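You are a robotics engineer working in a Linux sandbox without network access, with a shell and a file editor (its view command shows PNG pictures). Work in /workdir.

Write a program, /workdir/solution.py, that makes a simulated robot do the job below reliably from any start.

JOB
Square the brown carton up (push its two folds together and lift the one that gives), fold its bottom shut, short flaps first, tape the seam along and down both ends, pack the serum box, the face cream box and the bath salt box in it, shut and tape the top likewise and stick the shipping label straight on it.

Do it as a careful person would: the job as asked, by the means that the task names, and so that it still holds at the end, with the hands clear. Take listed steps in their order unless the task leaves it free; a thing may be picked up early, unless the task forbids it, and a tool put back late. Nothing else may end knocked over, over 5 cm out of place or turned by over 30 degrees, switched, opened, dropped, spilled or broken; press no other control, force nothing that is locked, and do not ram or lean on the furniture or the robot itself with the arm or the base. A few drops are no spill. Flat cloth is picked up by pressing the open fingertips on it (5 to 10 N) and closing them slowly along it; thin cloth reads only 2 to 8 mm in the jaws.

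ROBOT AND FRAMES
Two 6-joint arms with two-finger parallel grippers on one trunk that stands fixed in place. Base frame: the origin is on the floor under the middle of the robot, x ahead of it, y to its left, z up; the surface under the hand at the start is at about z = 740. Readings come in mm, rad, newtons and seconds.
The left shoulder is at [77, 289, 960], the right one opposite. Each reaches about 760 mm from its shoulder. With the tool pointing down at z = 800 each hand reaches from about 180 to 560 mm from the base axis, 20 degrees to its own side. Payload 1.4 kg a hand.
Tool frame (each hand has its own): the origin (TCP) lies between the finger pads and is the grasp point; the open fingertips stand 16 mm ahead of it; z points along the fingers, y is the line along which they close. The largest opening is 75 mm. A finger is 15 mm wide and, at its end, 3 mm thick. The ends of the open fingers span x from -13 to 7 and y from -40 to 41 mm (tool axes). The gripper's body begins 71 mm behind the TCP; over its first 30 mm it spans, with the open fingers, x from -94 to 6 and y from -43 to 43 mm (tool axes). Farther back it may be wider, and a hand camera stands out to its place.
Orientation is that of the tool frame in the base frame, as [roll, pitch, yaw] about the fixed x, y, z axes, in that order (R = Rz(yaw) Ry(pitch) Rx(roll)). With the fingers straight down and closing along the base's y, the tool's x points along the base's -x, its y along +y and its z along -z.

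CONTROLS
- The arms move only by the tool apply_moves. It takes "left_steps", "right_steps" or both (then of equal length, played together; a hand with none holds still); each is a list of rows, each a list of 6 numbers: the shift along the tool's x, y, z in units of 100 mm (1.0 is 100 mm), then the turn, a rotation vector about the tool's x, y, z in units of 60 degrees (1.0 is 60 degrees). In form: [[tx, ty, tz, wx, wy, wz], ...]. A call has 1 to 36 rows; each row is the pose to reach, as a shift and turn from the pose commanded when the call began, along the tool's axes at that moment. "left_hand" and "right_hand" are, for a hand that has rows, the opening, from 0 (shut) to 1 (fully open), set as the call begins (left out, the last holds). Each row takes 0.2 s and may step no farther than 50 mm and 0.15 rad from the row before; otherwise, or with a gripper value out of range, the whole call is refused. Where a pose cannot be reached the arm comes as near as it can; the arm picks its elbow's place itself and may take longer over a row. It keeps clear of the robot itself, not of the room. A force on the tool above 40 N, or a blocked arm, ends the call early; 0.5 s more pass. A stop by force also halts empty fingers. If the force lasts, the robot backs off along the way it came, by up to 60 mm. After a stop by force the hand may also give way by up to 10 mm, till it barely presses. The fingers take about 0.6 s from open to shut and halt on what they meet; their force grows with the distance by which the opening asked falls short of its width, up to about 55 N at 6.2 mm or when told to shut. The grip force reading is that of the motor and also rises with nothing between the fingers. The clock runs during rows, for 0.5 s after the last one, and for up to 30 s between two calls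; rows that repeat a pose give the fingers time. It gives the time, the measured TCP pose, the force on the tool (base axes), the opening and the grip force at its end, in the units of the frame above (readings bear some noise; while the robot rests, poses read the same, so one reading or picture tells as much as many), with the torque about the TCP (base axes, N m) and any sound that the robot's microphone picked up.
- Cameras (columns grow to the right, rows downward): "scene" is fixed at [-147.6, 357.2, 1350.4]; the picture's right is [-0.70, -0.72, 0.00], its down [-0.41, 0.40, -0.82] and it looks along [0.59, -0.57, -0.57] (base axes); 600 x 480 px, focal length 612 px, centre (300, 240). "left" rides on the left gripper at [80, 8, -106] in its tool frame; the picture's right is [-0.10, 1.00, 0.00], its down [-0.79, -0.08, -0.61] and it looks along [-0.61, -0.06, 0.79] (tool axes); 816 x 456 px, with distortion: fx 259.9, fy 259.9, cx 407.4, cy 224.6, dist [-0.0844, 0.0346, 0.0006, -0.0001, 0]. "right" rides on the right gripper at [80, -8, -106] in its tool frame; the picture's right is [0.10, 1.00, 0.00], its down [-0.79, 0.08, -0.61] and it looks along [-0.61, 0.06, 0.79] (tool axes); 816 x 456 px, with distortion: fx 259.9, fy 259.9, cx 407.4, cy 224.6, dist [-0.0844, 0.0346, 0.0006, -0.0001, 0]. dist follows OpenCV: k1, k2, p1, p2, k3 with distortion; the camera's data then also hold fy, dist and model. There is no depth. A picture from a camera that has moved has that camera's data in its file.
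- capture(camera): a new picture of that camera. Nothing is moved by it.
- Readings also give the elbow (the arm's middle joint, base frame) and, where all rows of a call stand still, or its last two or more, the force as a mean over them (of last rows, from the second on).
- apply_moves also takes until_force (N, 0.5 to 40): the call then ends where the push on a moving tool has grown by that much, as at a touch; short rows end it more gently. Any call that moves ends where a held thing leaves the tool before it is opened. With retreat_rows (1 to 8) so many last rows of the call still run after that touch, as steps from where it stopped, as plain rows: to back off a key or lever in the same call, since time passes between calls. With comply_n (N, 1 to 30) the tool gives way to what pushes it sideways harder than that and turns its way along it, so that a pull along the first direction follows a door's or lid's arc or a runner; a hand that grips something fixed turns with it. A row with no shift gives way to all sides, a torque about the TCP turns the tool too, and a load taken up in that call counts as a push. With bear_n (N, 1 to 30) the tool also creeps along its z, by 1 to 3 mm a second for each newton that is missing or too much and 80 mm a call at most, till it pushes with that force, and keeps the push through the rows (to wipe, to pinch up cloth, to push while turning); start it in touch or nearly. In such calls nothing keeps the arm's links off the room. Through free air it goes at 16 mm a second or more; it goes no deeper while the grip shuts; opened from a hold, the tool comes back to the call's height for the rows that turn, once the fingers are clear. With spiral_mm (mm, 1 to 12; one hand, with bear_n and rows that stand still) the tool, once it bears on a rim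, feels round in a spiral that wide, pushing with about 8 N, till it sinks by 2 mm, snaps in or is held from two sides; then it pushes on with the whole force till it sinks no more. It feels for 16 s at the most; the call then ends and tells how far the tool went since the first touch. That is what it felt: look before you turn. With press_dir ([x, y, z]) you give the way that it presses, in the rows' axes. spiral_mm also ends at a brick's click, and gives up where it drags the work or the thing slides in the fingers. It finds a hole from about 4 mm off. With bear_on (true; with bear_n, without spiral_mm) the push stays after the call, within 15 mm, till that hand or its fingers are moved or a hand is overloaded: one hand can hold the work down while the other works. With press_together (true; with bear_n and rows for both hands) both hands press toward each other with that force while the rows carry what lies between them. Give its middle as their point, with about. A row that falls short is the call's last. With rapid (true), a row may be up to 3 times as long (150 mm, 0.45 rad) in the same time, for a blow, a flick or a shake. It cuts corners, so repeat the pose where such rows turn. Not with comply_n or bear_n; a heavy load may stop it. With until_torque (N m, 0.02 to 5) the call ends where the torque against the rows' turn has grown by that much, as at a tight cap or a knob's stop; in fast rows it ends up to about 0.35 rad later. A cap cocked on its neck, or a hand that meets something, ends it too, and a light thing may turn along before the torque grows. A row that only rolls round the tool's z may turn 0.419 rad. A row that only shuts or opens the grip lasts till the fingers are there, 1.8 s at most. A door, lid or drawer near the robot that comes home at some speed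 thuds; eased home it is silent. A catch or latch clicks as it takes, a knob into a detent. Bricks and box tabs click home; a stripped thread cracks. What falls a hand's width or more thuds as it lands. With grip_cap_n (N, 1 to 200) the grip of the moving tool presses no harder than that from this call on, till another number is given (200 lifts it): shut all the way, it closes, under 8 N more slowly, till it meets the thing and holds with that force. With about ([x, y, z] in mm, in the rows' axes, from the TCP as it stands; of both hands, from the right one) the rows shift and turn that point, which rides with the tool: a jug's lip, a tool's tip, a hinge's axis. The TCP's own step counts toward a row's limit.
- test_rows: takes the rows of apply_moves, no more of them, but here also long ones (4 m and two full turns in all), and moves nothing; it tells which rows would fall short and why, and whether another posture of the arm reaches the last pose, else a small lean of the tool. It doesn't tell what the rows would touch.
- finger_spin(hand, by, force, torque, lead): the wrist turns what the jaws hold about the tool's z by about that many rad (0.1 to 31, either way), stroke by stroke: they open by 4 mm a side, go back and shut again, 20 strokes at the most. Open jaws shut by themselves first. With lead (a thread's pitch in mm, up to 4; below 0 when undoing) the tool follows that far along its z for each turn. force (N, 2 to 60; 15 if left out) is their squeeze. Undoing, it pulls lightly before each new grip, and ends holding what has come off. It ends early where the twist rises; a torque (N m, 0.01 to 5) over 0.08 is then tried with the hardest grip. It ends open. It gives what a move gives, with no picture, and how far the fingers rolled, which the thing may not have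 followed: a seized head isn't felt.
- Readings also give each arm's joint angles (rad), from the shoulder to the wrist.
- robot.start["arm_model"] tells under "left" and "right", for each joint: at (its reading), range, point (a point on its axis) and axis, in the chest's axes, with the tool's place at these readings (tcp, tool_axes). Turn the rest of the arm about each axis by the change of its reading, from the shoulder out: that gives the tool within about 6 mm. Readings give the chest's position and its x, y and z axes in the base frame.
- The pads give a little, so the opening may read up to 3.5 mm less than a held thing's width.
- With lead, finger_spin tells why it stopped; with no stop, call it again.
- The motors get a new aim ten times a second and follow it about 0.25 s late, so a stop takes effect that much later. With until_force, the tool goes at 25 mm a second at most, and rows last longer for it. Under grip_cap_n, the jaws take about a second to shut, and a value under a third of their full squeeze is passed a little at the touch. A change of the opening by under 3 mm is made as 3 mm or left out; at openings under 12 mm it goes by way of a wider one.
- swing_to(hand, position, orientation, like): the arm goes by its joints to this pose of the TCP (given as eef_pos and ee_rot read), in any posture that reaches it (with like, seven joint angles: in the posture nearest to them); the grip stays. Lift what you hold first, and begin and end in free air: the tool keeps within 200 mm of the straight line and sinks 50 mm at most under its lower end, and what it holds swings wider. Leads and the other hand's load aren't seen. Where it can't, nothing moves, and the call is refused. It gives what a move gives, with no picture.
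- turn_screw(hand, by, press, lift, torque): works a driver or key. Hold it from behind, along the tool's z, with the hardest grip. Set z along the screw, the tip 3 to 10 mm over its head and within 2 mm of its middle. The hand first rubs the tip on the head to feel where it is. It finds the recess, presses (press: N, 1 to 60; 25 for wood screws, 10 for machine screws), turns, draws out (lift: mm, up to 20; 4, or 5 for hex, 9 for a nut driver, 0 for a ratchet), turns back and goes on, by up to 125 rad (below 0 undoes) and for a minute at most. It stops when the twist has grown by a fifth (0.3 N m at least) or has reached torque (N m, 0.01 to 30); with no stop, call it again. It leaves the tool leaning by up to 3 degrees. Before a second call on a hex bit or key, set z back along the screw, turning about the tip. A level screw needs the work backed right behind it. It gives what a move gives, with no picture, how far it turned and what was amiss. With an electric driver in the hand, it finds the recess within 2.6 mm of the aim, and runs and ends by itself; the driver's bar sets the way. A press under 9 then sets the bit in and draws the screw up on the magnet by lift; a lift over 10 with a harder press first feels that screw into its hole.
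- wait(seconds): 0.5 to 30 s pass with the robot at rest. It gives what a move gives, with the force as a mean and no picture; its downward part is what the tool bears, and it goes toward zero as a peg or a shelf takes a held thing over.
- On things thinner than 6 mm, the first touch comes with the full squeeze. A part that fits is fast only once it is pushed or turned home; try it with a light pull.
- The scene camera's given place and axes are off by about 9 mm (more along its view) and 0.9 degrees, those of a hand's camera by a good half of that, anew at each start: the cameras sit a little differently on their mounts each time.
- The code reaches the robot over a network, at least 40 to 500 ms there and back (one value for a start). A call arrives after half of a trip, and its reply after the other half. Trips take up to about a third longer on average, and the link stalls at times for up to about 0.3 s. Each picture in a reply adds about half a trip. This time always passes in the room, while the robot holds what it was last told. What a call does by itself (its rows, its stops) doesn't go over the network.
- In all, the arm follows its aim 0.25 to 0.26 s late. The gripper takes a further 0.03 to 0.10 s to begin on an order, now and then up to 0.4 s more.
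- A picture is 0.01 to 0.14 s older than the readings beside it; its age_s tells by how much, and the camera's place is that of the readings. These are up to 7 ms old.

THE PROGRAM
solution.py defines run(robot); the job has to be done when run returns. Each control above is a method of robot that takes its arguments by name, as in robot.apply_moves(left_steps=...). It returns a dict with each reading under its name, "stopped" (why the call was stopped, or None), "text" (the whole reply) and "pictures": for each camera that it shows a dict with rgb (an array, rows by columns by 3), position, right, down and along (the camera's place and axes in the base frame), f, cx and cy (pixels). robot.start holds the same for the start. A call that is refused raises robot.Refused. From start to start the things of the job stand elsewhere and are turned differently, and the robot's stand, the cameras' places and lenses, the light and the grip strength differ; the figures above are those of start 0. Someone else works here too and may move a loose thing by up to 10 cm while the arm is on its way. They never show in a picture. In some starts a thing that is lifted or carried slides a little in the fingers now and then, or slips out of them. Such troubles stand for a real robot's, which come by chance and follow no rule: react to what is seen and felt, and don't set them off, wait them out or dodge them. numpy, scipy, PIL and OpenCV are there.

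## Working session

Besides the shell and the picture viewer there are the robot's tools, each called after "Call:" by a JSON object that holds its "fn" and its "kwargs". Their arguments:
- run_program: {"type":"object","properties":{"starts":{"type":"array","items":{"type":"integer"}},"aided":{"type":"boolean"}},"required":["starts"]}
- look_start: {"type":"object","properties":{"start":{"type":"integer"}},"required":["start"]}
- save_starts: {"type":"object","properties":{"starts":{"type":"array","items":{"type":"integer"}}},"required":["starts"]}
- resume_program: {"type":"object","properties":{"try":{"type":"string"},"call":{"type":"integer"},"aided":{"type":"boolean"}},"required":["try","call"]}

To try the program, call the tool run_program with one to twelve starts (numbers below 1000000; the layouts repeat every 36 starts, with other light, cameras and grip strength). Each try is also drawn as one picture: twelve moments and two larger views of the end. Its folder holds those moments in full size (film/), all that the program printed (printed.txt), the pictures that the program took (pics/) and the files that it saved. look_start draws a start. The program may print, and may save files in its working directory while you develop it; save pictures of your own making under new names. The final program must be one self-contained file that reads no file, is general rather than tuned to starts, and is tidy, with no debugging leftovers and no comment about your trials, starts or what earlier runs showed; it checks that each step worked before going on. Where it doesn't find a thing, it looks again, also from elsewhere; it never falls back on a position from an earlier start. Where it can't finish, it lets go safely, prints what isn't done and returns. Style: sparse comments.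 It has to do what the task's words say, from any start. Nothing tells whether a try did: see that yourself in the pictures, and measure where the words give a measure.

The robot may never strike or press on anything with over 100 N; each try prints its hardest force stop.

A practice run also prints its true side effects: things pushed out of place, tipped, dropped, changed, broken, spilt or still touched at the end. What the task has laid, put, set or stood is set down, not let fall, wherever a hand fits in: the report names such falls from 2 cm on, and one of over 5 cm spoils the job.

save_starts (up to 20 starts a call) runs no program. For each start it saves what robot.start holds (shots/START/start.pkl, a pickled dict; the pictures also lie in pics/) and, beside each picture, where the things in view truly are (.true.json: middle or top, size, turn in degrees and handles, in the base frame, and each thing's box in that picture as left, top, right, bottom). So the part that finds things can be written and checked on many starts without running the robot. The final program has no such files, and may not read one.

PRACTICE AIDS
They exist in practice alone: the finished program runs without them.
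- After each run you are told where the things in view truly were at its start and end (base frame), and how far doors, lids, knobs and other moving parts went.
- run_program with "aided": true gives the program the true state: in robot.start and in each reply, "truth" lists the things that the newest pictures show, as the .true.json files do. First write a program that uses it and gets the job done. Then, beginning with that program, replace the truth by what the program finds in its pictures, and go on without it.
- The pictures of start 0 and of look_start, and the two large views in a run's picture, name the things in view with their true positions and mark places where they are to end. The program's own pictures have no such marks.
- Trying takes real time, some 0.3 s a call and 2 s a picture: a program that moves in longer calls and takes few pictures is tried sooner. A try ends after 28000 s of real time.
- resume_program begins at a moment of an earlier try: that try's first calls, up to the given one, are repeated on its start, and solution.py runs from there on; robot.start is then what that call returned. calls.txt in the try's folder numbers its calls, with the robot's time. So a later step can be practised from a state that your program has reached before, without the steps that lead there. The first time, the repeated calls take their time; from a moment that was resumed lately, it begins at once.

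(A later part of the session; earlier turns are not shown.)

```bash
cd /workdir; cat lib/b_motion.py
```

```text
from a_geom import *
def trace(*a):  #D
    f = lambda w, i=0: w.arm.hand[0] + ':' + ','.join(f'{k[:4]}{m[i]:.1f}' for k, m in w.margins.items())  #D
    print('   ', *[f(x) if isinstance(x, Ways) else f(*x) if isinstance(x, tuple) and isinstance(x[0], Ways) else np.round(x, 1).tolist() if isinstance(x, (np.ndarray, float, np.floating)) else x for x in a], flush=True)  #D


# ---------------------------------------------------------------- moving

STIFFNESS = np.array([80.0, 80, 80, 10, 10, 10])
STICTION = np.array([.005, .012, .011, .010, .008, .007])
NO_FORCE = np.zeros(3)


class Failed(Exception):
    pass


class Stopped(Failed):
    pass


class Moved(Failed):
    pass


class Arm:
    """One arm: its calibration, what it was told, and what it holds."""

    def __init__(self, hand):
        self.hand = hand
        self.base, self.offset, self.mount = np.eye(4), np.zeros(6), nominal_mount(hand)
        self.q = self.read = self.command = self.aim = None
        self.opening = self.width = 75.0
        self.push, self.play, self.gripping = NO_FORCE, np.zeros(6), False
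        self.wood = np.zeros(3, np.float32)
        self.release()

    def hold(self, balls, weight=0.0, centre=NO_FORCE, lever=NO_FORCE):
        self.held, self.weight, self.centre, self.lever = balls, weight, centre, lever

    def release(self):
        self.hold(np.zeros((0, 4)))

    def tool(self, q):
        return self.base @ fk(self.hand, q + self.offset)

    @property
    def at(self):
        return self.tool(self.q)

    @property
    def goal(self):
        return self.tool(self.aim)

    def solve(self, T):
        """Joint readings for a true tool pose, and their least distance to a limit."""
        q, spare = ik(self.hand, inv(self.base) @ T)
        q = q - self.offset
        return q, np.minimum(np.minimum(q - Q_LO, Q_HI - q).min(-1), 1.5 * spare)

    def balls(self, q, opening=None):
        return arm_balls(self.hand, q + self.offset, np.r_[hand_balls(self.width if opening is None else opening), self.held], self.base)

    def reckoned(self, q, opening):
        """The spheres without the calibration; by these the robot judges whether the arm would meet itself."""
        return arm_balls(self.hand, q, np.r_[hand_balls(opening), self.held])

    def lag(self, q, force):
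        """How far the soft joints give under a force of the tool and the weight that it carries."""
        points, axes, T = links(self.hand, q)
        levers = lambda p: np.cross(axes, ((T[..., :3, 3] + spun(T, p))[..., None, :] - points) / 1000)
        return (dot(levers(self.lever), force[..., None, :]) + self.weight * levers(self.centre)[..., 2]) / STIFFNESS

    def bearable(self, T, force):
        """The force, lessened so that the wrist does not give far enough to count as blocked."""
        q = self.solve(T)[0]
        turn = apart(fk(self.hand, q), fk(self.hand, q + self.lag(q, force)))[1]
        return force * (0.27 / np.maximum(turn, 0.27))[..., None]

    def told(self, T, force):
        """The reckoned spheres round the bare arm when it is commanded to press."""
        q = self.solve(T)[0]
        return arm_balls(self.hand, np.clip(q + self.lag(q, force), Q_LO, Q_HI), hand_balls(26.0))

    def order(self, q, force):
        self.play = np.clip(self.play + 1.5 * (q - self.aim), -STICTION, STICTION)
        self.aim, self.push = q, force
        return fk(self.hand, np.clip(q + self.play + self.lag(q, force), Q_LO + .01, Q_HI - .01))

    def exerted(self):
        """The force of the tool, by how far the joints trail their command."""
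        idle = self.lag(self.q, NO_FORCE)
        J = np.array([self.lag(self.q, e) - idle for e in np.eye(3)]).T
        return np.linalg.lstsq(J, ik(self.hand, self.command)[0] - self.q - self.play - idle, rcond=None)[0]


class Ways:
    """Candidate tool paths (candidates x keys) of one arm, scored by their worst margin; 1 is ample."""

    def __init__(self, arm, T, opening=0.0, count=600):
        q, room = arm.solve(T)
        keep = np.argsort(-room.min(1))[:max(int((room.min(1) > 0.08).sum()), 10)]
        self.arm, self.T, self.index, self.count, self.opening = arm, T[keep], keep, count, opening
        self.balls = arm.balls(q[keep], opening)
        self.margins = {"reach": room[keep].min(1) / 0.25, "trunk": trunk_gap(arm.reckoned(q[keep], opening)).min(1) / 12}
        self.bonus = -0.12 * np.abs(q[keep, 0] - arm.aim).max(-1)

    def clear(self, name, boxes, mm, keys=slice(None), first=0):
        self.margins[name] = clearance(self.balls[:, keys, first:], boxes).min(1) / mm
        return self.prune()

    def slope(self, touched, keys, give=0.0):
        """The fingers have to stand off what their tips touch."""
        far = np.minimum(np.linalg.norm(hand_balls(0)[4:, :3] - TIP, axis=1), 70)
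        gaps = [box_gap(self.balls[:, k, 4:4 + len(far)], *b) / far for k, b in zip(keys, touched)]
        self.margins["slope"] = (np.min(gaps, (0, 2)) + give) / 0.25
        return self.prune()

    def pressing(self, force, keys=slice(None)):
        """The arm has to be able to press with this force."""
        force = self.arm.bearable(self.T[:, keys], force)
        self.margins["trunk"] = np.minimum(self.margins["trunk"], trunk_gap(self.arm.told(self.T[:, keys], force)).min(1) / 10)
        strength = np.linalg.norm(force, axis=-1).min(1)
        self.bonus += 0.25 * (strength - strength.max())
        return self.prune()

    def score(self):
        M = np.array(list(self.margins.values()))
        return np.minimum(M.min(0), 1.3) + 0.2 * np.minimum(M, 2).mean(0) + self.bonus

    def prune(self, count=None):
        keep = np.argsort(-self.score())[:count or self.count]
        self.T, self.balls, self.index, self.bonus = self.T[keep], self.balls[keep], self.index[keep], self.bonus[keep]
        self.margins = {k: m[keep] for k, m in self.margins.items()}
        return self

    def margin(self, i=0):
        return np.min([m[i] for m in self.margins.values()], 0)

    def by_group(self, groups, size):
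        """The best margin in each group of size candidates."""
        best = np.full(groups, -9.0)
        np.maximum.at(best, self.index // size, self.margin(slice(None)))
        return best

    def best(self):
        trace('way', self.arm.hand, self)  #D
        if self.margin() < 0:
            raise Failed("the hand cannot get there")
        return list(self.T[0])


def best_pair(a, b, keys=(-1,)):
    """The best two ways of the two arms that keep apart."""
    ia, ib = (np.unique(np.geomspace(1, len(w.T), 36).astype(int) - 1) for w in (a, b))
    joints = lambda w, i: w.arm.solve(w.T[i][:, [min(k, w.T.shape[1] - 1) for k in keys]])[0]
    A, B = (w.arm.reckoned(joints(w, i), w.opening)[:, :, ::2] for w, i in ((a, ia), (b, ib)))
    gap = np.array([ball_gap(one, B).min(1) for one in A])
    sa, sb = a.score()[ia][:, None], b.score()[ib][None]
    i, j = np.unravel_index(np.argmax(np.minimum(np.minimum(sa, sb), (gap - 28) / 22) + 0.3 * (sa + sb)), gap.shape)
    trace('pair', round(float(gap[i, j])), (a, ia[i]), (b, ib[j]))  #D
    if min(a.margin(ia[i]), b.margin(ib[j]), gap[i, j] - 15) < 0:
        raise Failed("the hands cannot get there")
    return a.T[ia[i]], b.T[ib[j]]


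POINTING = orientations(-Z, 96)


def fingertip_paths(points, normals, turns=None, facing=0.15):
    """Poses of shut fingers whose tips touch a surface at the points, in all orientations that face it."""
    R = POINTING[:, None] if turns is None else (turns[:, None] @ POINTING[None, :, None]).reshape(-1, len(points), 3, 3)
    R = np.broadcast_to(R, (len(R), len(points), 3, 3))
    R = R[(dot(R[..., 2], normals) < -facing).all(1)]
    return touching(points, normals, R)


def touching(points, normals, R):
    tips = TIP_CORNERS @ np.swapaxes(R, -1, -2)
    middle = tips.mean(-2)
    sunk = dot(tips, normals[..., None, :]).min(-1) - dot(middle, normals)
    return pose(points - middle - sunk[..., None] * normals, R)


def touch_ways(arm, paths, touched, boxes, facing=0.6):
    """Ways of the shut fingertips along any of the paths, on the level tops of the touched boxes."""
    w = Ways(arm, np.concatenate([fingertip_paths(p, np.tile(Z, (len(p), 1)), facing=facing) for p in paths]))
    w.bonus -= 0.8 * w.T[:, 0, 2, 2]
    return w.clear("room", boxes, 20).slope(touched, range(len(touched)), 0.1)


def resting_pose(hand):
    return pose([300, 380 * SIDE[hand], 980], frame([0.2, 0, -1], -X))


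class Mover:
    def __init__(self, robot):
        self.robot, self.heard, self.berth = robot, "", 35.0
        self.arms = {h: Arm(h) for h in HANDS}
        self.left, self.right = self.arms["left"], self.arms["right"]
        self.rng = np.random.default_rng(0)
        self.note(robot.start)
        for arm in self.arms.values():
            arm.command, arm.aim = arm.read, arm.q

    def note(self, reply):
        for h, arm in self.arms.items():
            if h + "_eef_pos" in reply:
                arm.read = pose(reply[h + "_eef_pos"], Rotation.from_euler("xyz", reply[h + "_ee_rot"]).as_matrix())
                arm.q, arm.opening = np.delete(reply[h + "_joint angles"], 2), reply[h + "_opening"]
        return reply

    def call(self, name, **args):
        return self.note(getattr(self.robot, name)(**args))

    def play(self, paths, grips=None, hold=0, **options):
        """Runs lists of (joint readings, force) as rows."""
        grips = grips or {}
        paths = {h: paths.get(h) or [(self.arms[h].aim, self.arms[h].push)] for h in {*paths, *grips}}
        if not paths:
            return
        count = max(map(len, paths.values())) + hold
        keys = {h: [self.arms[h].order(*p[min(i, len(p) - 1)]) for i in range(count)] for h, p in paths.items()}
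        for h, width in grips.items():
            self.arms[h].width, self.arms[h].gripping = width, False
            options[h + "_hand"] = width / 75.0
        rows, resumes = self.rows(keys), 4
        while rows:
            steps = {}
            for h, p in rows.items():
                D = inv(self.arms[h].command) @ np.array(p[:36])
                steps[h + "_steps"] = np.c_[D[:, :3, 3] / 100, rotvec(D[:, :3, :3]) / (np.pi / 3)].tolist()
                self.arms[h].command = p[:36][-1]
            reply = self.call("apply_moves", **steps, **options)
            self.heard += "".join(line for line in reply["text"].splitlines() if line.startswith("heard"))
            if not reply["stopped"] and "out of reach" not in reply["text"]:
                rows = {h: p[36:] for h, p in rows.items() if p[36:]}
                continue
            # A stop resets the commands of both arms. A hand that only touched a thing may also be said to have lost it.
            lost = re.search(r"row (\d+) \((\w+) hand\): the held thing", reply["stopped"] or "")
            if not (lost and resumes) or self.arms[lost[2]].gripping:
                self.berth += 12 * ("other arm" in reply["text"])
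                self.settle()
                raise Stopped(reply["stopped"] or "a pose is out of reach")
            left = {h: p[min(int(lost[1]), len(p)) - 1:] for h, p in rows.items()}
            keys = {h: left.get(h) or [arm.command] * len(next(iter(left.values()))) for h, arm in self.arms.items()}
            self.resync()
            rows, resumes = self.rows({h: [blend(self.arms[h].command, p[0], 0.5)] + p for h, p in keys.items()}), resumes - 1

    def rows(self, keys):
        """The commands that lead through the keys in steps that are allowed."""
        limit = np.array([49.0, 0.148])
        legs = {h: list(zip([self.arms[h].command] + p, p)) for h, p in keys.items()}
        parts = np.max([[np.max(apart(*leg) / limit) for leg in p] for p in legs.values()], 0).astype(int) + 1
        return {h: [blend(*leg, (j + 1) / n) for leg, n in zip(p, parts) for j in range(n)] for h, p in legs.items()}

    def resync(self):
        """Sets the arms' commands to where they stand."""
        for arm in self.arms.values():
            arm.command = arm.read
            with contextlib.suppress(self.robot.Refused):
                self.call("swing_to", hand=arm.hand, position=arm.read[:3, 3].tolist(), like=np.insert(arm.q, 2, 0.0).tolist(),
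                          orientation=Rotation.from_matrix(arm.read[:3, :3]).as_euler("xyz").tolist())

    def settle(self):
        self.resync()
        for arm in self.arms.values():
            arm.aim, arm.push, arm.play = arm.q, NO_FORCE, np.zeros(6)

    def grip(self, hand, force, hold, **goal):
        self.go(grips={hand: 0}, hold=hold, options=dict(grip_cap_n=force), **goal)
        self.arms[hand].gripping = True
        return self.arms[hand].opening

    def ungrip(self, hand, opening, hold, **goal):
        self.go(grips={hand: opening}, hold=hold, options=dict(grip_cap_n=200), **goal)

    def go(self, mm=35.0, rad=0.12, rows=1, grips=None, hold=0, options=None, **goals):
        """Straight moves, in step for both hands, through lists of poses or of (pose, force)."""
        legs = {}
        for h, G in goals.items():
            G = [g if isinstance(g, tuple) else (g, NO_FORCE) for g in (G if isinstance(G, list) else [G])]
            legs[h] = [(self.arms[h].goal, self.arms[h].push)] + G
        paths = {h: [] for h in legs}
        for i in range(max(map(len, legs.values()), default=1) - 1):
            moving = {h: L[i:i + 2] for h, L in legs.items() if i + 1 < len(L)}
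            n = max([rows] + [int(np.ceil(np.max(apart(a[0], b[0]) / np.array([mm, rad])))) for a, b in moving.values()])
            for h, ((A, f), (B, g)) in moving.items():
                for s in np.arange(1, n + 1) / n:
                    paths[h].append((self.arms[h].solve(blend(A, B, s))[0], f + (g - f) * s))
        self.play(paths, grips, hold, **(options or {}))

    def curve(self, arm, goal, boxes, other, opening, margin=25.0):
        """A joint-space curve to goal that keeps off the boxes and the other arm, and how badly it fails to."""
        s = np.linspace(0, 1, 25)[:, None]
        line, bows = arm.aim + s * (goal - arm.aim), np.c_[3 * s * (1 - s) ** 2, 3 * s * s * (1 - s)]

        def gaps(Q):
            B, own = arm.balls(Q, opening), arm.reckoned(Q, opening)
            gap = np.minimum(clearance(B, boxes), trunk_gap(own) + 10)
            return B, gap if other is None else np.minimum(gap, ball_gap(own, other) - self.berth)

        ends, end_gaps = gaps(line[[0, -1]])

        def cost(bend):
            Q = np.clip(line + bows @ bend, np.minimum(Q_LO + .05, line), np.maximum(Q_HI - .05, line))
            Q[..., 2] = np.maximum(Q[..., 2], np.minimum(0.55, line[:, 2]))
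            B, gap = gaps(Q)
            away = [np.linalg.norm(B[..., ::6, :3] - e[::6, :3], axis=-1).min(-1) for e in ends]
            need = np.minimum(margin, np.minimum(end_gaps[0] + 0.15 * away[0], end_gaps[1] + 0.15 * away[1]) - 2)
            T = fk(arm.hand, Q)
            mm, rad = apart(T[..., 1:, :, :], T[..., :-1, :, :])
            short = np.maximum(need - gap, 0)
            return np.maximum(mm / 45, rad / 0.14).sum(-1) + short.sum(-1) + 2 * short.max(-1), short.max(-1), Q

        best = [c[0] for c in cost(np.zeros((1, 2, 6)))]
        for attempt in range(4):
            if best[1] < 4 + 2 * attempt:
                break
            mean, spread = np.zeros((2, 6)), np.full((2, 6), 0.3 + 0.15 * attempt)
            for _ in range(7):
                bend = mean + spread * self.rng.standard_normal((40, 2, 6))
                bend[0] = mean
                total, short, Q = cost(bend)
                elite = np.argsort(total)[:6]
                mean, spread = bend[elite].mean(0), 0.5 * spread + 0.4 * bend[elite].std(0)
                if total[elite[0]] < best[0]:
                    best = [total[elite[0]], short[elite[0]], Q[elite[0]]]
        return best[2], best[1]

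    def travel(self, boxes, grips=None, **goals):
        """Free moves round the obstacles, of both hands at once where they can pass each other."""
        grips = grips or {}
        wide = {h: max(arm.width, grips.get(h, 0)) for h, arm in self.arms.items()}
        goal = {h: self.arms[h].solve(T)[0] for h, T in goals.items()}
        shape = lambda h, q: self.arms[h].reckoned(q, wide[h])
        if len(goal) == 2:
            plan = {h: self.curve(self.arms[h], goal[h], boxes, None, wide[h]) for h in HANDS}
            gap = ball_gap(*(shape(h, plan[h][0]) for h in HANDS))
            if gap.min() < min(self.berth + 23, gap[0] - 2, gap[-1] - 2):
                first = max(HANDS, key=lambda h: ball_gap(shape(h, plan[h][0]), shape(OTHER[h], self.arms[OTHER[h]].aim)).min())
                for h in (first, OTHER[first]):
                    self.travel(boxes, {k: v for k, v in grips.items() if k == h}, **{h: goals[h]})
                return
        else:
            plan = {h: self.curve(self.arms[h], goal[h], boxes, shape(OTHER[h], self.arms[OTHER[h]].aim), wide[h]) for h in goal}
        if max(short for _, short in plan.values()) > 18:
            raise Failed("no free way for the arm")
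        steps = [apart(T[1:], T[:-1]) for T in (fk(h, Q) for h, (Q, _) in plan.items())]
        time = np.r_[0, np.cumsum(np.max([np.maximum(mm / 45, rad / 0.135) for mm, rad in steps], 0) + 1e-6)]
        when = np.linspace(0, time[-1], int(time[-1]) + 2)[1:]
        paths = {h: [(q, NO_FORCE) for q in np.array([np.interp(when, time, c) for c in Q.T]).T] for h, (Q, _) in plan.items()}
        # Fingers that may still be round something shut only when they are away.
        late = {h: g for h, g in grips.items() if g < self.arms[h].width and clearance(self.arms[h].balls(self.arms[h].q)[:4], boxes) < 8}
        self.play(paths, {h: g for h, g in grips.items() if h not in late})
        self.play({}, late, 2)
```

```bash
cd /workdir; cat lib/b4_carton.py lib/b5_look.py
```

```text
from b3_find import *


# ---------------------------------------------------------------- the carton

ON_FLAPS, ON_BOTTOM = TABLE + 177, TABLE + 103


class Carton:
    """The carton standing on the table. Its upper flaps are L, R (short) and F, B (long); 0 is upright, 90 shut."""

    period, patches, faint = 180, (), 0.42
    spread = np.array([20.0, 20, 10, 3, 8, 8, 8, 8])

    def __init__(self, place, rim, **angles):
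        self.rim, self.state = rim, np.r_[place[:3], 0.0, [angles.get(k, 0.0) for k in "LRFB"]]

    @property
    def state(self):
        return np.r_[self.centre, self.yaw, self.shear, [self.angle[k] for k in "LRFB"]]

    @state.setter
    def state(self, p):
        self.centre, self.yaw, self.shear, self.angle = np.array(p[:2], float), p[2], p[3], dict(zip("LRFB", p[4:]))
        self.u, self.v, self.across = heading(self.yaw), heading(self.yaw + 90), heading(self.yaw + 90 - self.shear)

    def at(self, state):
        other = copy.copy(self)
        other.state = state
        return other

    def variants(self):
        """The carton as it may be if the last step has gone otherwise."""
        usual = np.array([(0, 0, -6, -6), (90, 90, -10, -10), (90, 90, -10, 42), (90, 90, 42, 42)])
        leaning = [self.at(np.r_[self.state[:3], shear, self.state[4:]]) for shear in (0, 13) if self.rim == ON_FLAPS and abs(shear - self.shear) > 6]
        return leaning + [self.at(np.r_[self.state[:3], 0, angles]) for angles in usual if np.abs(angles - self.state[4:]).sum() > 40]

    def merit(self, views):
        """What speaks for this state, apart from its edges."""
        return 0.0

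    def point(self, u, v, up=0.0):
        return np.r_[self.centre, self.rim + up] + u * self.u + v * self.v

    def hinge(self, name):
        """Middle of the hinge, the way out, and half the hinge's length."""
        sign = 1 if name in "RB" else -1
        if name in "LR":
            return self.point(111.7 * sign, 0, -4), sign * heading(self.yaw - self.shear), 73
        return self.point(0, 0) + 76.7 * sign * self.across, sign * self.v, 110

    def flap_axes(self, name, angle):
        """Direction from the hinge to the free edge, and the outer normal."""
        out, a = self.hinge(name)[1], np.radians(np.asarray(angle, float))[..., None]
        return np.cos(a) * Z - np.sin(a) * out, np.cos(a) * out + np.sin(a) * Z

    def flap(self, name, angle=None):
        at, _, half = self.hinge(name)
        d, n = self.flap_axes(name, self.angle[name] if angle is None else angle)
        return box(at + 37.5 * d, frame(n, d), [37.5, half, 2])

    def flap_grasp(self, name, angle, along, radius, skew, flip):
        """Tool poses that pinch a flap; at a skew of 0 they come over its edge, at -90 from its end at L or F."""
        (d, n), s, side = self.flap_axes(name, angle), np.radians(skew)[:, None], self.u if name in "FB" else self.across
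        z = -np.cos(s) * d - np.sin(s) * side
        at = self.hinge(name)[0] + np.multiply.outer(along, side) + np.multiply.outer(radius, d)
        return pose(at, frame(z, flip[:, None] * np.cross(n, z)))

    def wall(self, name):
        at, out, half = self.hinge(name)
        height = (at[2] - TABLE) / 2
        return box(at - height * Z, frame(out, Z), [height, half + 2, 2])

    def parts(self, but=""):
        return [self.wall(k) for k in "LRFB"] + [self.flap(k) for k in "LRFB" if k not in but]

    def bulk(self):
        top = self.rim + 75 * max(np.cos(np.radians(min(self.angle[k], 90))) for k in "LRFB")
        return [box(np.r_[self.centre, (top + TABLE) / 2], rot(Z, self.yaw), [113.5, 78.5, (top - TABLE) / 2])] + \
            [self.flap(k) for k in "LRFB" if self.angle[k] < -4]

    def flap_edges(self, name, angle):
        at, out, half = self.hinge(name)
        d, n = self.flap_axes(name, angle)
        a, b = (at + 0.5 * n + s * (half - 2) * np.cross(Z, out) for s in (-1, 1))
        return [[a + 76 * d, b + 76 * d], [a + 6 * d, a + 76 * d], [b + 6 * d, b + 76 * d], [a + out, b + out]]

    def model(self, p):
        c = self.at(p)
        edges = [edge for k in "LRFB" for edge in c.flap_edges(k, c.angle[k])[:3 + (self.angle[k] > 25)]]
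        feet = np.array([c.point(0, 0, TABLE + 1 - c.rim) + 113 * a * c.u + 78 * b * c.across for a, b in ((1, 1), (1, -1), (-1, -1), (-1, 1))])
        return np.r_[edges, loop(feet), np.stack([feet, feet + (c.rim - TABLE - 4) * Z], 1)], c.parts()


class Sealed(Carton):
    """The standing carton with its upper flaps taped shut."""

    faint = 0.2

    def __init__(self, place, rim):
        super().__init__(place, rim, **dict.fromkeys("LRFB", 90.0))

    def variants(self):
        return []

    def model(self, p):
        edges, solid = block(-113, 113, -78, 78, 1, self.rim - TABLE + 1)
        return carried(placed(p), edges, [solid])

    def merit(self, views):
        return 0.25 * np.nan_to_num(self.tape_shares(views)[0])

    def tape_shares(self, views):
        """How much of the seam, and of the end walls below it, shows the tape's colour; nan where they are not seen."""
        lines = [[self.point(u, 0, 1) for u in range(-100, 101, 10)]]
        lines += [[self.point(114 * s, 0, -down) for down in range(10, 41, 6)] for s in (-1, 1)]
        shares = []
        for line in lines:
            P, marks = np.array(line)[:, None] + np.array([-62, -50, -6, 0, 6, 50, 62])[:, None] * self.v, []
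            for v in views:
                seen, blue = v.shows(P, self.model(self.state)[1]).all(1), v.colours(v.project(P)) @ [-1, 0, 1]
                if np.linalg.norm(v.project(P[0, 3]) - v.project(P[-1, 3])) > 7:
                    marks += list(np.sort(blue[seen][:, [0, 1, 5, 6]])[:, 1] - blue[seen, 2:5].mean(1) > 0.07)
            shares.append(np.mean(marks) if len(marks) > 3 else np.nan)
        return np.array(shares)


class Lying(Carton):
    """The carton on its wall F, with its upper flaps toward the robot. Its centre is that of this wall."""

    def variants(self):
        return [self.at(np.r_[self.state[:3], shear, 0, 0, 0, 0]) for shear in (0, 18, 36, 54) if self.rim == ON_FLAPS and abs(shear - self.shear) > 8]

    def bulk(self):
        depth = self.rim - TABLE - 50.5
        lean = 78 * np.sin(np.radians(self.shear))
        return [box(np.r_[self.centre, TABLE + 79] + (depth - 126) / 2 * self.v + lean * self.u, rot(Z, self.yaw),
                    [113.5 + abs(lean), (depth + 126) / 2, 79])]

    def model(self, p):
        laid = pose(78.5 * heading(90 - p[3])[[0, 2, 1]], rot(X, 90)) @ pose([0, 0, 50.5 - self.rim])
        return carried(placed(p) @ laid, *super().model(np.r_[0, 0, 0, p[3:]]))


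def support(views, edges, solids, others):
    """How much the pictures speak for each of several sets of edges, which are cut up alike."""
    counts = pieces(edges[0])[2]
    P, D = (np.concatenate(part) for part in zip(*(pieces(e, counts)[:2] for e in edges)))
    total = np.zeros(len(P))
    for v in views:
        seen = v.shows(P, others, solids)
        if seen.any():
            at, normal, worth = v.edges_near(P[seen], D[seen], 5)
            miss = dot(v.project(P[seen]) - at, normal) * np.linalg.norm(P[seen] - v.eye, axis=1) / v.K[0, 0]
            total[seen] += np.clip((worth - Carton.faint) / 0.45, 0, 1) * np.exp(-0.5 * (miss / 3) ** 2) - 0.27
    return total.reshape(len(edges), -1).sum(1)


def follow(views, carton, span, turn, others=()):
    """The carton as the pictures show it near its last state, the share of its edges that was found, and their number."""
    refit = lambda c, p, *reaches: fit(views, c.model, p, c.spread, others, reaches, c.faint)
    last, angles = carton.state, np.arange(-34.0, 112, 2)
    starts = [last] + [p for p, _ in search(views, carton, last, span, turn)]
    carton = carton.at(max((refit(carton, p, 12, 8, 5) for p in starts), key=lambda f: f[1] + carton.at(f[0]).merit(views))[0])
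    for k in "FBLR" if type(carton) is Carton else "":
        worth = support(views, np.array([carton.flap_edges(k, a)[:3] for a in angles]), carton.parts(k), others)
        carton.angle[k] = angles[np.argmax(worth - np.minimum(0.1 * np.abs(angles - last[4 + "LRFB".index(k)]), 3))]
    p, share, count = refit(carton, carton.state, 8, 6, 5, 3.5)
    return carton.at(p), share + 0.5 * carton.at(p).merit(views), count
from b4_carton import *


# ---------------------------------------------------------------- looking

SIGHTLINES = orientations(-Z, 60, 10)
GAZES = frame([[0, -0.45, 1]] + [[s * x, y, 1] for x, y in ((0.4, -0.35), (0.75, -0.2), (0.9, 0.05)) for s in (-1, 1)], X)
UNSEEN = [box([600, 0, TABLE], np.eye(3), [430, 1200, 100]), box([900, 0, 900], np.eye(3), [280, 1200, 200])]


def is_sure(name, share, count, score):
    return count > 8 and share > 0.38 and score > (0.22 if name == "flat carton" else 0.6)


def strayed(p, last, period=360):
    return np.linalg.norm(p[:2] - last[:2]) + 1.5 * abs(wrap(p[2] - last[2], period))


class Finder(Mover):
    def __init__(self, robot):
        super().__init__(robot)
        self.places, self.clutter, self.carton, self.edge = {}, [], None, 150.0

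    def things(self, *but):
        return self.clutter + [outline(name, p) for name, p in self.places.items() if name not in but]

    def room(self, *but):
        return TOP + self.things(*but)

    def around(self, *but):
        return self.room(*but) + (self.carton.bulk() if self.carton else [])

    def reach(self, hand, T, opening=None):
        """One hand goes to T while the other makes way."""
        self.travel(self.around(), {} if opening is None else {hand: opening}, **{hand: T, OTHER[hand]: resting_pose(OTHER[hand])})

    def look(self, *hands):
        return [View(self.call("capture", camera=h)["pictures"][h], self.arms[h], self.arms[OTHER[h]]) for h in hands]

    def survey(self):
        """Looks the table over with both hands, calibrates the arms on these pictures and finds the things."""
        views = [View(self.robot.start["pictures"][h], self.arms[h], self.arms[OTHER[h]]) for h in HANDS]
        for q in SURVEY:
            self.travel(UNSEEN, **{h: fk(h, q) for h in HANDS})
            views += self.look(*HANDS)
        calibration = Calibration(views)
        calibration.solve()
        calibration.apply()
        balance(views)
        found = {name: find(views, name, [450, -150, 0], (260, 560), 180) for name in SHAPES}
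        cloud = calibration.apply(levelling(views, {name: f[0] for name, f in found.items() if name != "label" and f[1] > 0.25}))
        found = {name: find(views, name, f[0], 15, 5) for name, f in found.items()}
        self.places = {name: f[0] for name, f in found.items()}
        self.edge, side = table_edges(views)
        self.clutter = clutter(views, cloud, self.things(), self.edge) + [box([500, side - 100, 900], np.eye(3), [800, 100, 700])]
        self.surveyed(found, views)  #D
        for name, (_, *marks) in found.items():
            if not is_sure(name, *marks):
                self.locate(name)

    def viewpoint(self, hand, points, other, rise, swing):
        """A pose from which the hand's camera sees the points past its shut fingers, from rise degrees up."""
        arm, middle = self.arms[hand], points.mean(0)
        lens = View(self.robot.start["pictures"][hand], arm, None, 0.0)
        far = 1.7 * np.linalg.norm(points - middle, axis=1).max() + 60
        cameras = np.concatenate([pose(middle - k * far * SIGHTLINES[:, :, 2], SIGHTLINES @ gaze.T) for k in (0.8, 1.0, 1.25) for gaze in GAZES])
        w = Ways(arm, (cameras @ inv(arm.mount))[:, None])
        T = cameras[w.index]
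        seen = pick_pixels(cv2.erode(lens.free, np.ones((15, 15))), lens.pixels((points - T[:, None, :3, 3]) @ T[:, :3, :3])).mean(1)
        wanted = heading(bearing(root(hand) - middle) + swing) * np.cos(np.radians(rise)) + np.sin(np.radians(rise)) * Z
        side = T[:, :3, 3] - middle
        w.bonus += 4 * seen + 5 * unit(side) @ wanted - np.linalg.norm(side, axis=1) / far
        w.margins["reach"] = w.margins["reach"] + 0.4
        w.margins["other"] = (ball_gap(arm.reckoned(arm.solve(w.prune(1500).T[:, 0])[0], 0.0), other) - self.berth) / 45
        return w.clear("room", self.around(), 35).best()[0]

    def sight(self, points, hands=HANDS, rise=62.0, swings=(0, 0)):
        """Pictures of the points from above, each hand's from a side that is swung round from its own."""
        goals = {h: resting_pose(h) for h in HANDS}
        try:
            for h in hands:
                other = self.arms[OTHER[h]]
                goals[h] = self.viewpoint(h, points, other.reckoned(other.solve(goals[other.hand])[0], 0.0), rise, swings[HANDS.index(h)])
            self.travel(self.around(), dict.fromkeys(hands, 0), **goals)
        except Failed as why:
            if isinstance(why, Stopped) or len(hands) == 1:
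                raise
            return self.sight(points, ["left" if points[:, 1].mean() > -100 else "right"], rise, swings)
        return self.look(*hands)

    def spot(self, name, views, span, turn=180):
        """Whether the pictures show a thing near its last place; if so, its place is renewed."""
        p, *marks = find(views, name, self.places[name], span, turn, self.carton.bulk() if self.carton else ())
        p, marks = self.spotted(name, views, span, turn, p, marks)  #D
        if is_sure(name, *marks):
            self.places[name] = p
        return is_sure(name, *marks)

    def glimpse(self, name, *hands):
        """Whether hands that are close to a thing see it in its place."""
        views, shape, last = self.look(*hands), SHAPES[name], self.places[name]
        fits = [] if name == "label" else [find(views, name, last, 50, 14, self.carton.bulk() if self.carton else ())]
        if name in ("label", *SIZES):
            fits.append(fit([v.filtered(shape.look) for v in views], shape.model, last, shape.spread, (), (10, 7, 5, 3.5)))
        p, share, *more = max(fits, key=lambda f: f[1])
        self.spotted(name, views, 50, 14, p, [share, *more, 1][:3], True)  #D
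        there = strayed(p, last, shape.period) < (9 if name == "label" else 20) and share > (0.58 if name in ("label", *SIZES) else 0.4)
        if there and name in ("gun", *SIZES):
            self.places[name] = p
        return there

    def locate(self, name):
        y = self.places[name][1]
        hands = HANDS if -350 < y < 80 else ["left" if y > 0 else "right"]
        for span, rise, swing in ((130, 68, 0), (200, 75, 60), (400, 55, -40)):
            if self.spot(name, self.sight(corners(*outline(name, self.places[name]), span / 3), hands, rise, (swing, -swing)), span):
                return self.places[name]
        raise Failed(f"the {name} is not to be seen")

    def approach(self, name, go, hands, slack=12.0):
        """Goes to a thing and makes sure that it still lies there."""
        last = self.places[name]
        go()
        if not self.glimpse(name, *hands):
            if strayed(self.locate(name), last, SHAPES[name].period) > slack:
                raise Moved(f"the {name} has moved")
            go()

    def likeliest(self, views, guesses, span, turn):
        fits = []
        for guess in guesses:
            fits.append(follow(views, guess, span, turn, self.things()))
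            if fits[-1][1] > 0.47:
                break
        return self.tracked(views, span, turn, fits)  #D
        return max(fits, key=lambda f: f[1])

    def track(self, *others, rise=62, swings=(0, 0)):
        """Renews the carton's state; others are further ways in which it may have come to rest. Gives the pictures."""
        expected, views = self.carton, []
        guesses = [expected, *others, *expected.variants()]
        for span, turn, least, *side in ((110, 25, 0.43, rise, swings), (140, 45, 0.38, 70, (50, -50)), (200, 90, 0.28, 52, (-30, 30))):
            views += self.sight(corners(*guesses[0].bulk()[0], span / 5), HANDS, *side)
            found, share, count = self.likeliest(views, guesses, span, turn)
            agrees = type(found) is type(expected) and strayed(found.state, expected.state) < 12 and np.abs(found.state - expected.state)[4:].max() < 12
            if share > (0.28 if agrees else least) and count > 40:
                self.carton = found
                return views
        raise Failed("the carton is not to be seen")

    def approach_carton(self, go, hands):
        """Goes to the carton and makes sure that it still stands there."""
        c = self.carton
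        go()
        views = self.look(*hands)
        p, share, count = fit(views, c.model, c.state, c.spread, self.things(), (12, 8, 5, 3.5), c.faint)
        self.confirmed(views, p, share, count)  #D
        if count > 12 and (share < 0.4 or count > 25 and strayed(p, c.state) > 11):
            self.track()
            if strayed(self.carton.state, c.state) > 9:
                raise Moved("the carton has moved")
            self.carton = c
            go()

    def withdraw(self):
        """Stops all pushing and takes the empty hands back from whatever they touch."""
        free = [arm for arm in self.arms.values() if not len(arm.held)]
        with contextlib.suppress(Stopped):
            self.go(rows=3, **{h: arm.at for h, arm in self.arms.items()})
            self.go(hold=1, grips={arm.hand: min(arm.opening + 14, 75) for arm in free}, options=dict(grip_cap_n=200))
        goals = {arm.hand: shifted(arm.at @ pose([0, 0, -45]), 25 * Z) for arm in free}
        with contextlib.suppress(Stopped):
            self.go(mm=15, **{h: T for h, T in goals.items() if self.arms[h].solve(T)[1] > 0.02})

    def persist(self, act, review, done=None, tries=4, passable=None):
        """Repeats act, and after it review, until done (or until act runs through). After the last try, passable is enough."""
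        while tries > 0:
            if done and done():
                return
            try:
                tries -= 1
                act()
                if not done:
                    return
            except Moved as why:
                trace('MOVED', str(why))  #D
                print(f"starting over: {why}")
                tries += 0.7
                continue
            except Failed as why:
                trace('RETRY', str(why))  #D
                print(f"breaking off: {why}")
                self.withdraw()
            try:
                review()
            except Stopped as why:
                trace('AGAIN', str(why))  #D
                self.withdraw()
                review()
        if not (done and done() or passable and passable()):
            raise Failed("it did not work in several tries")
```

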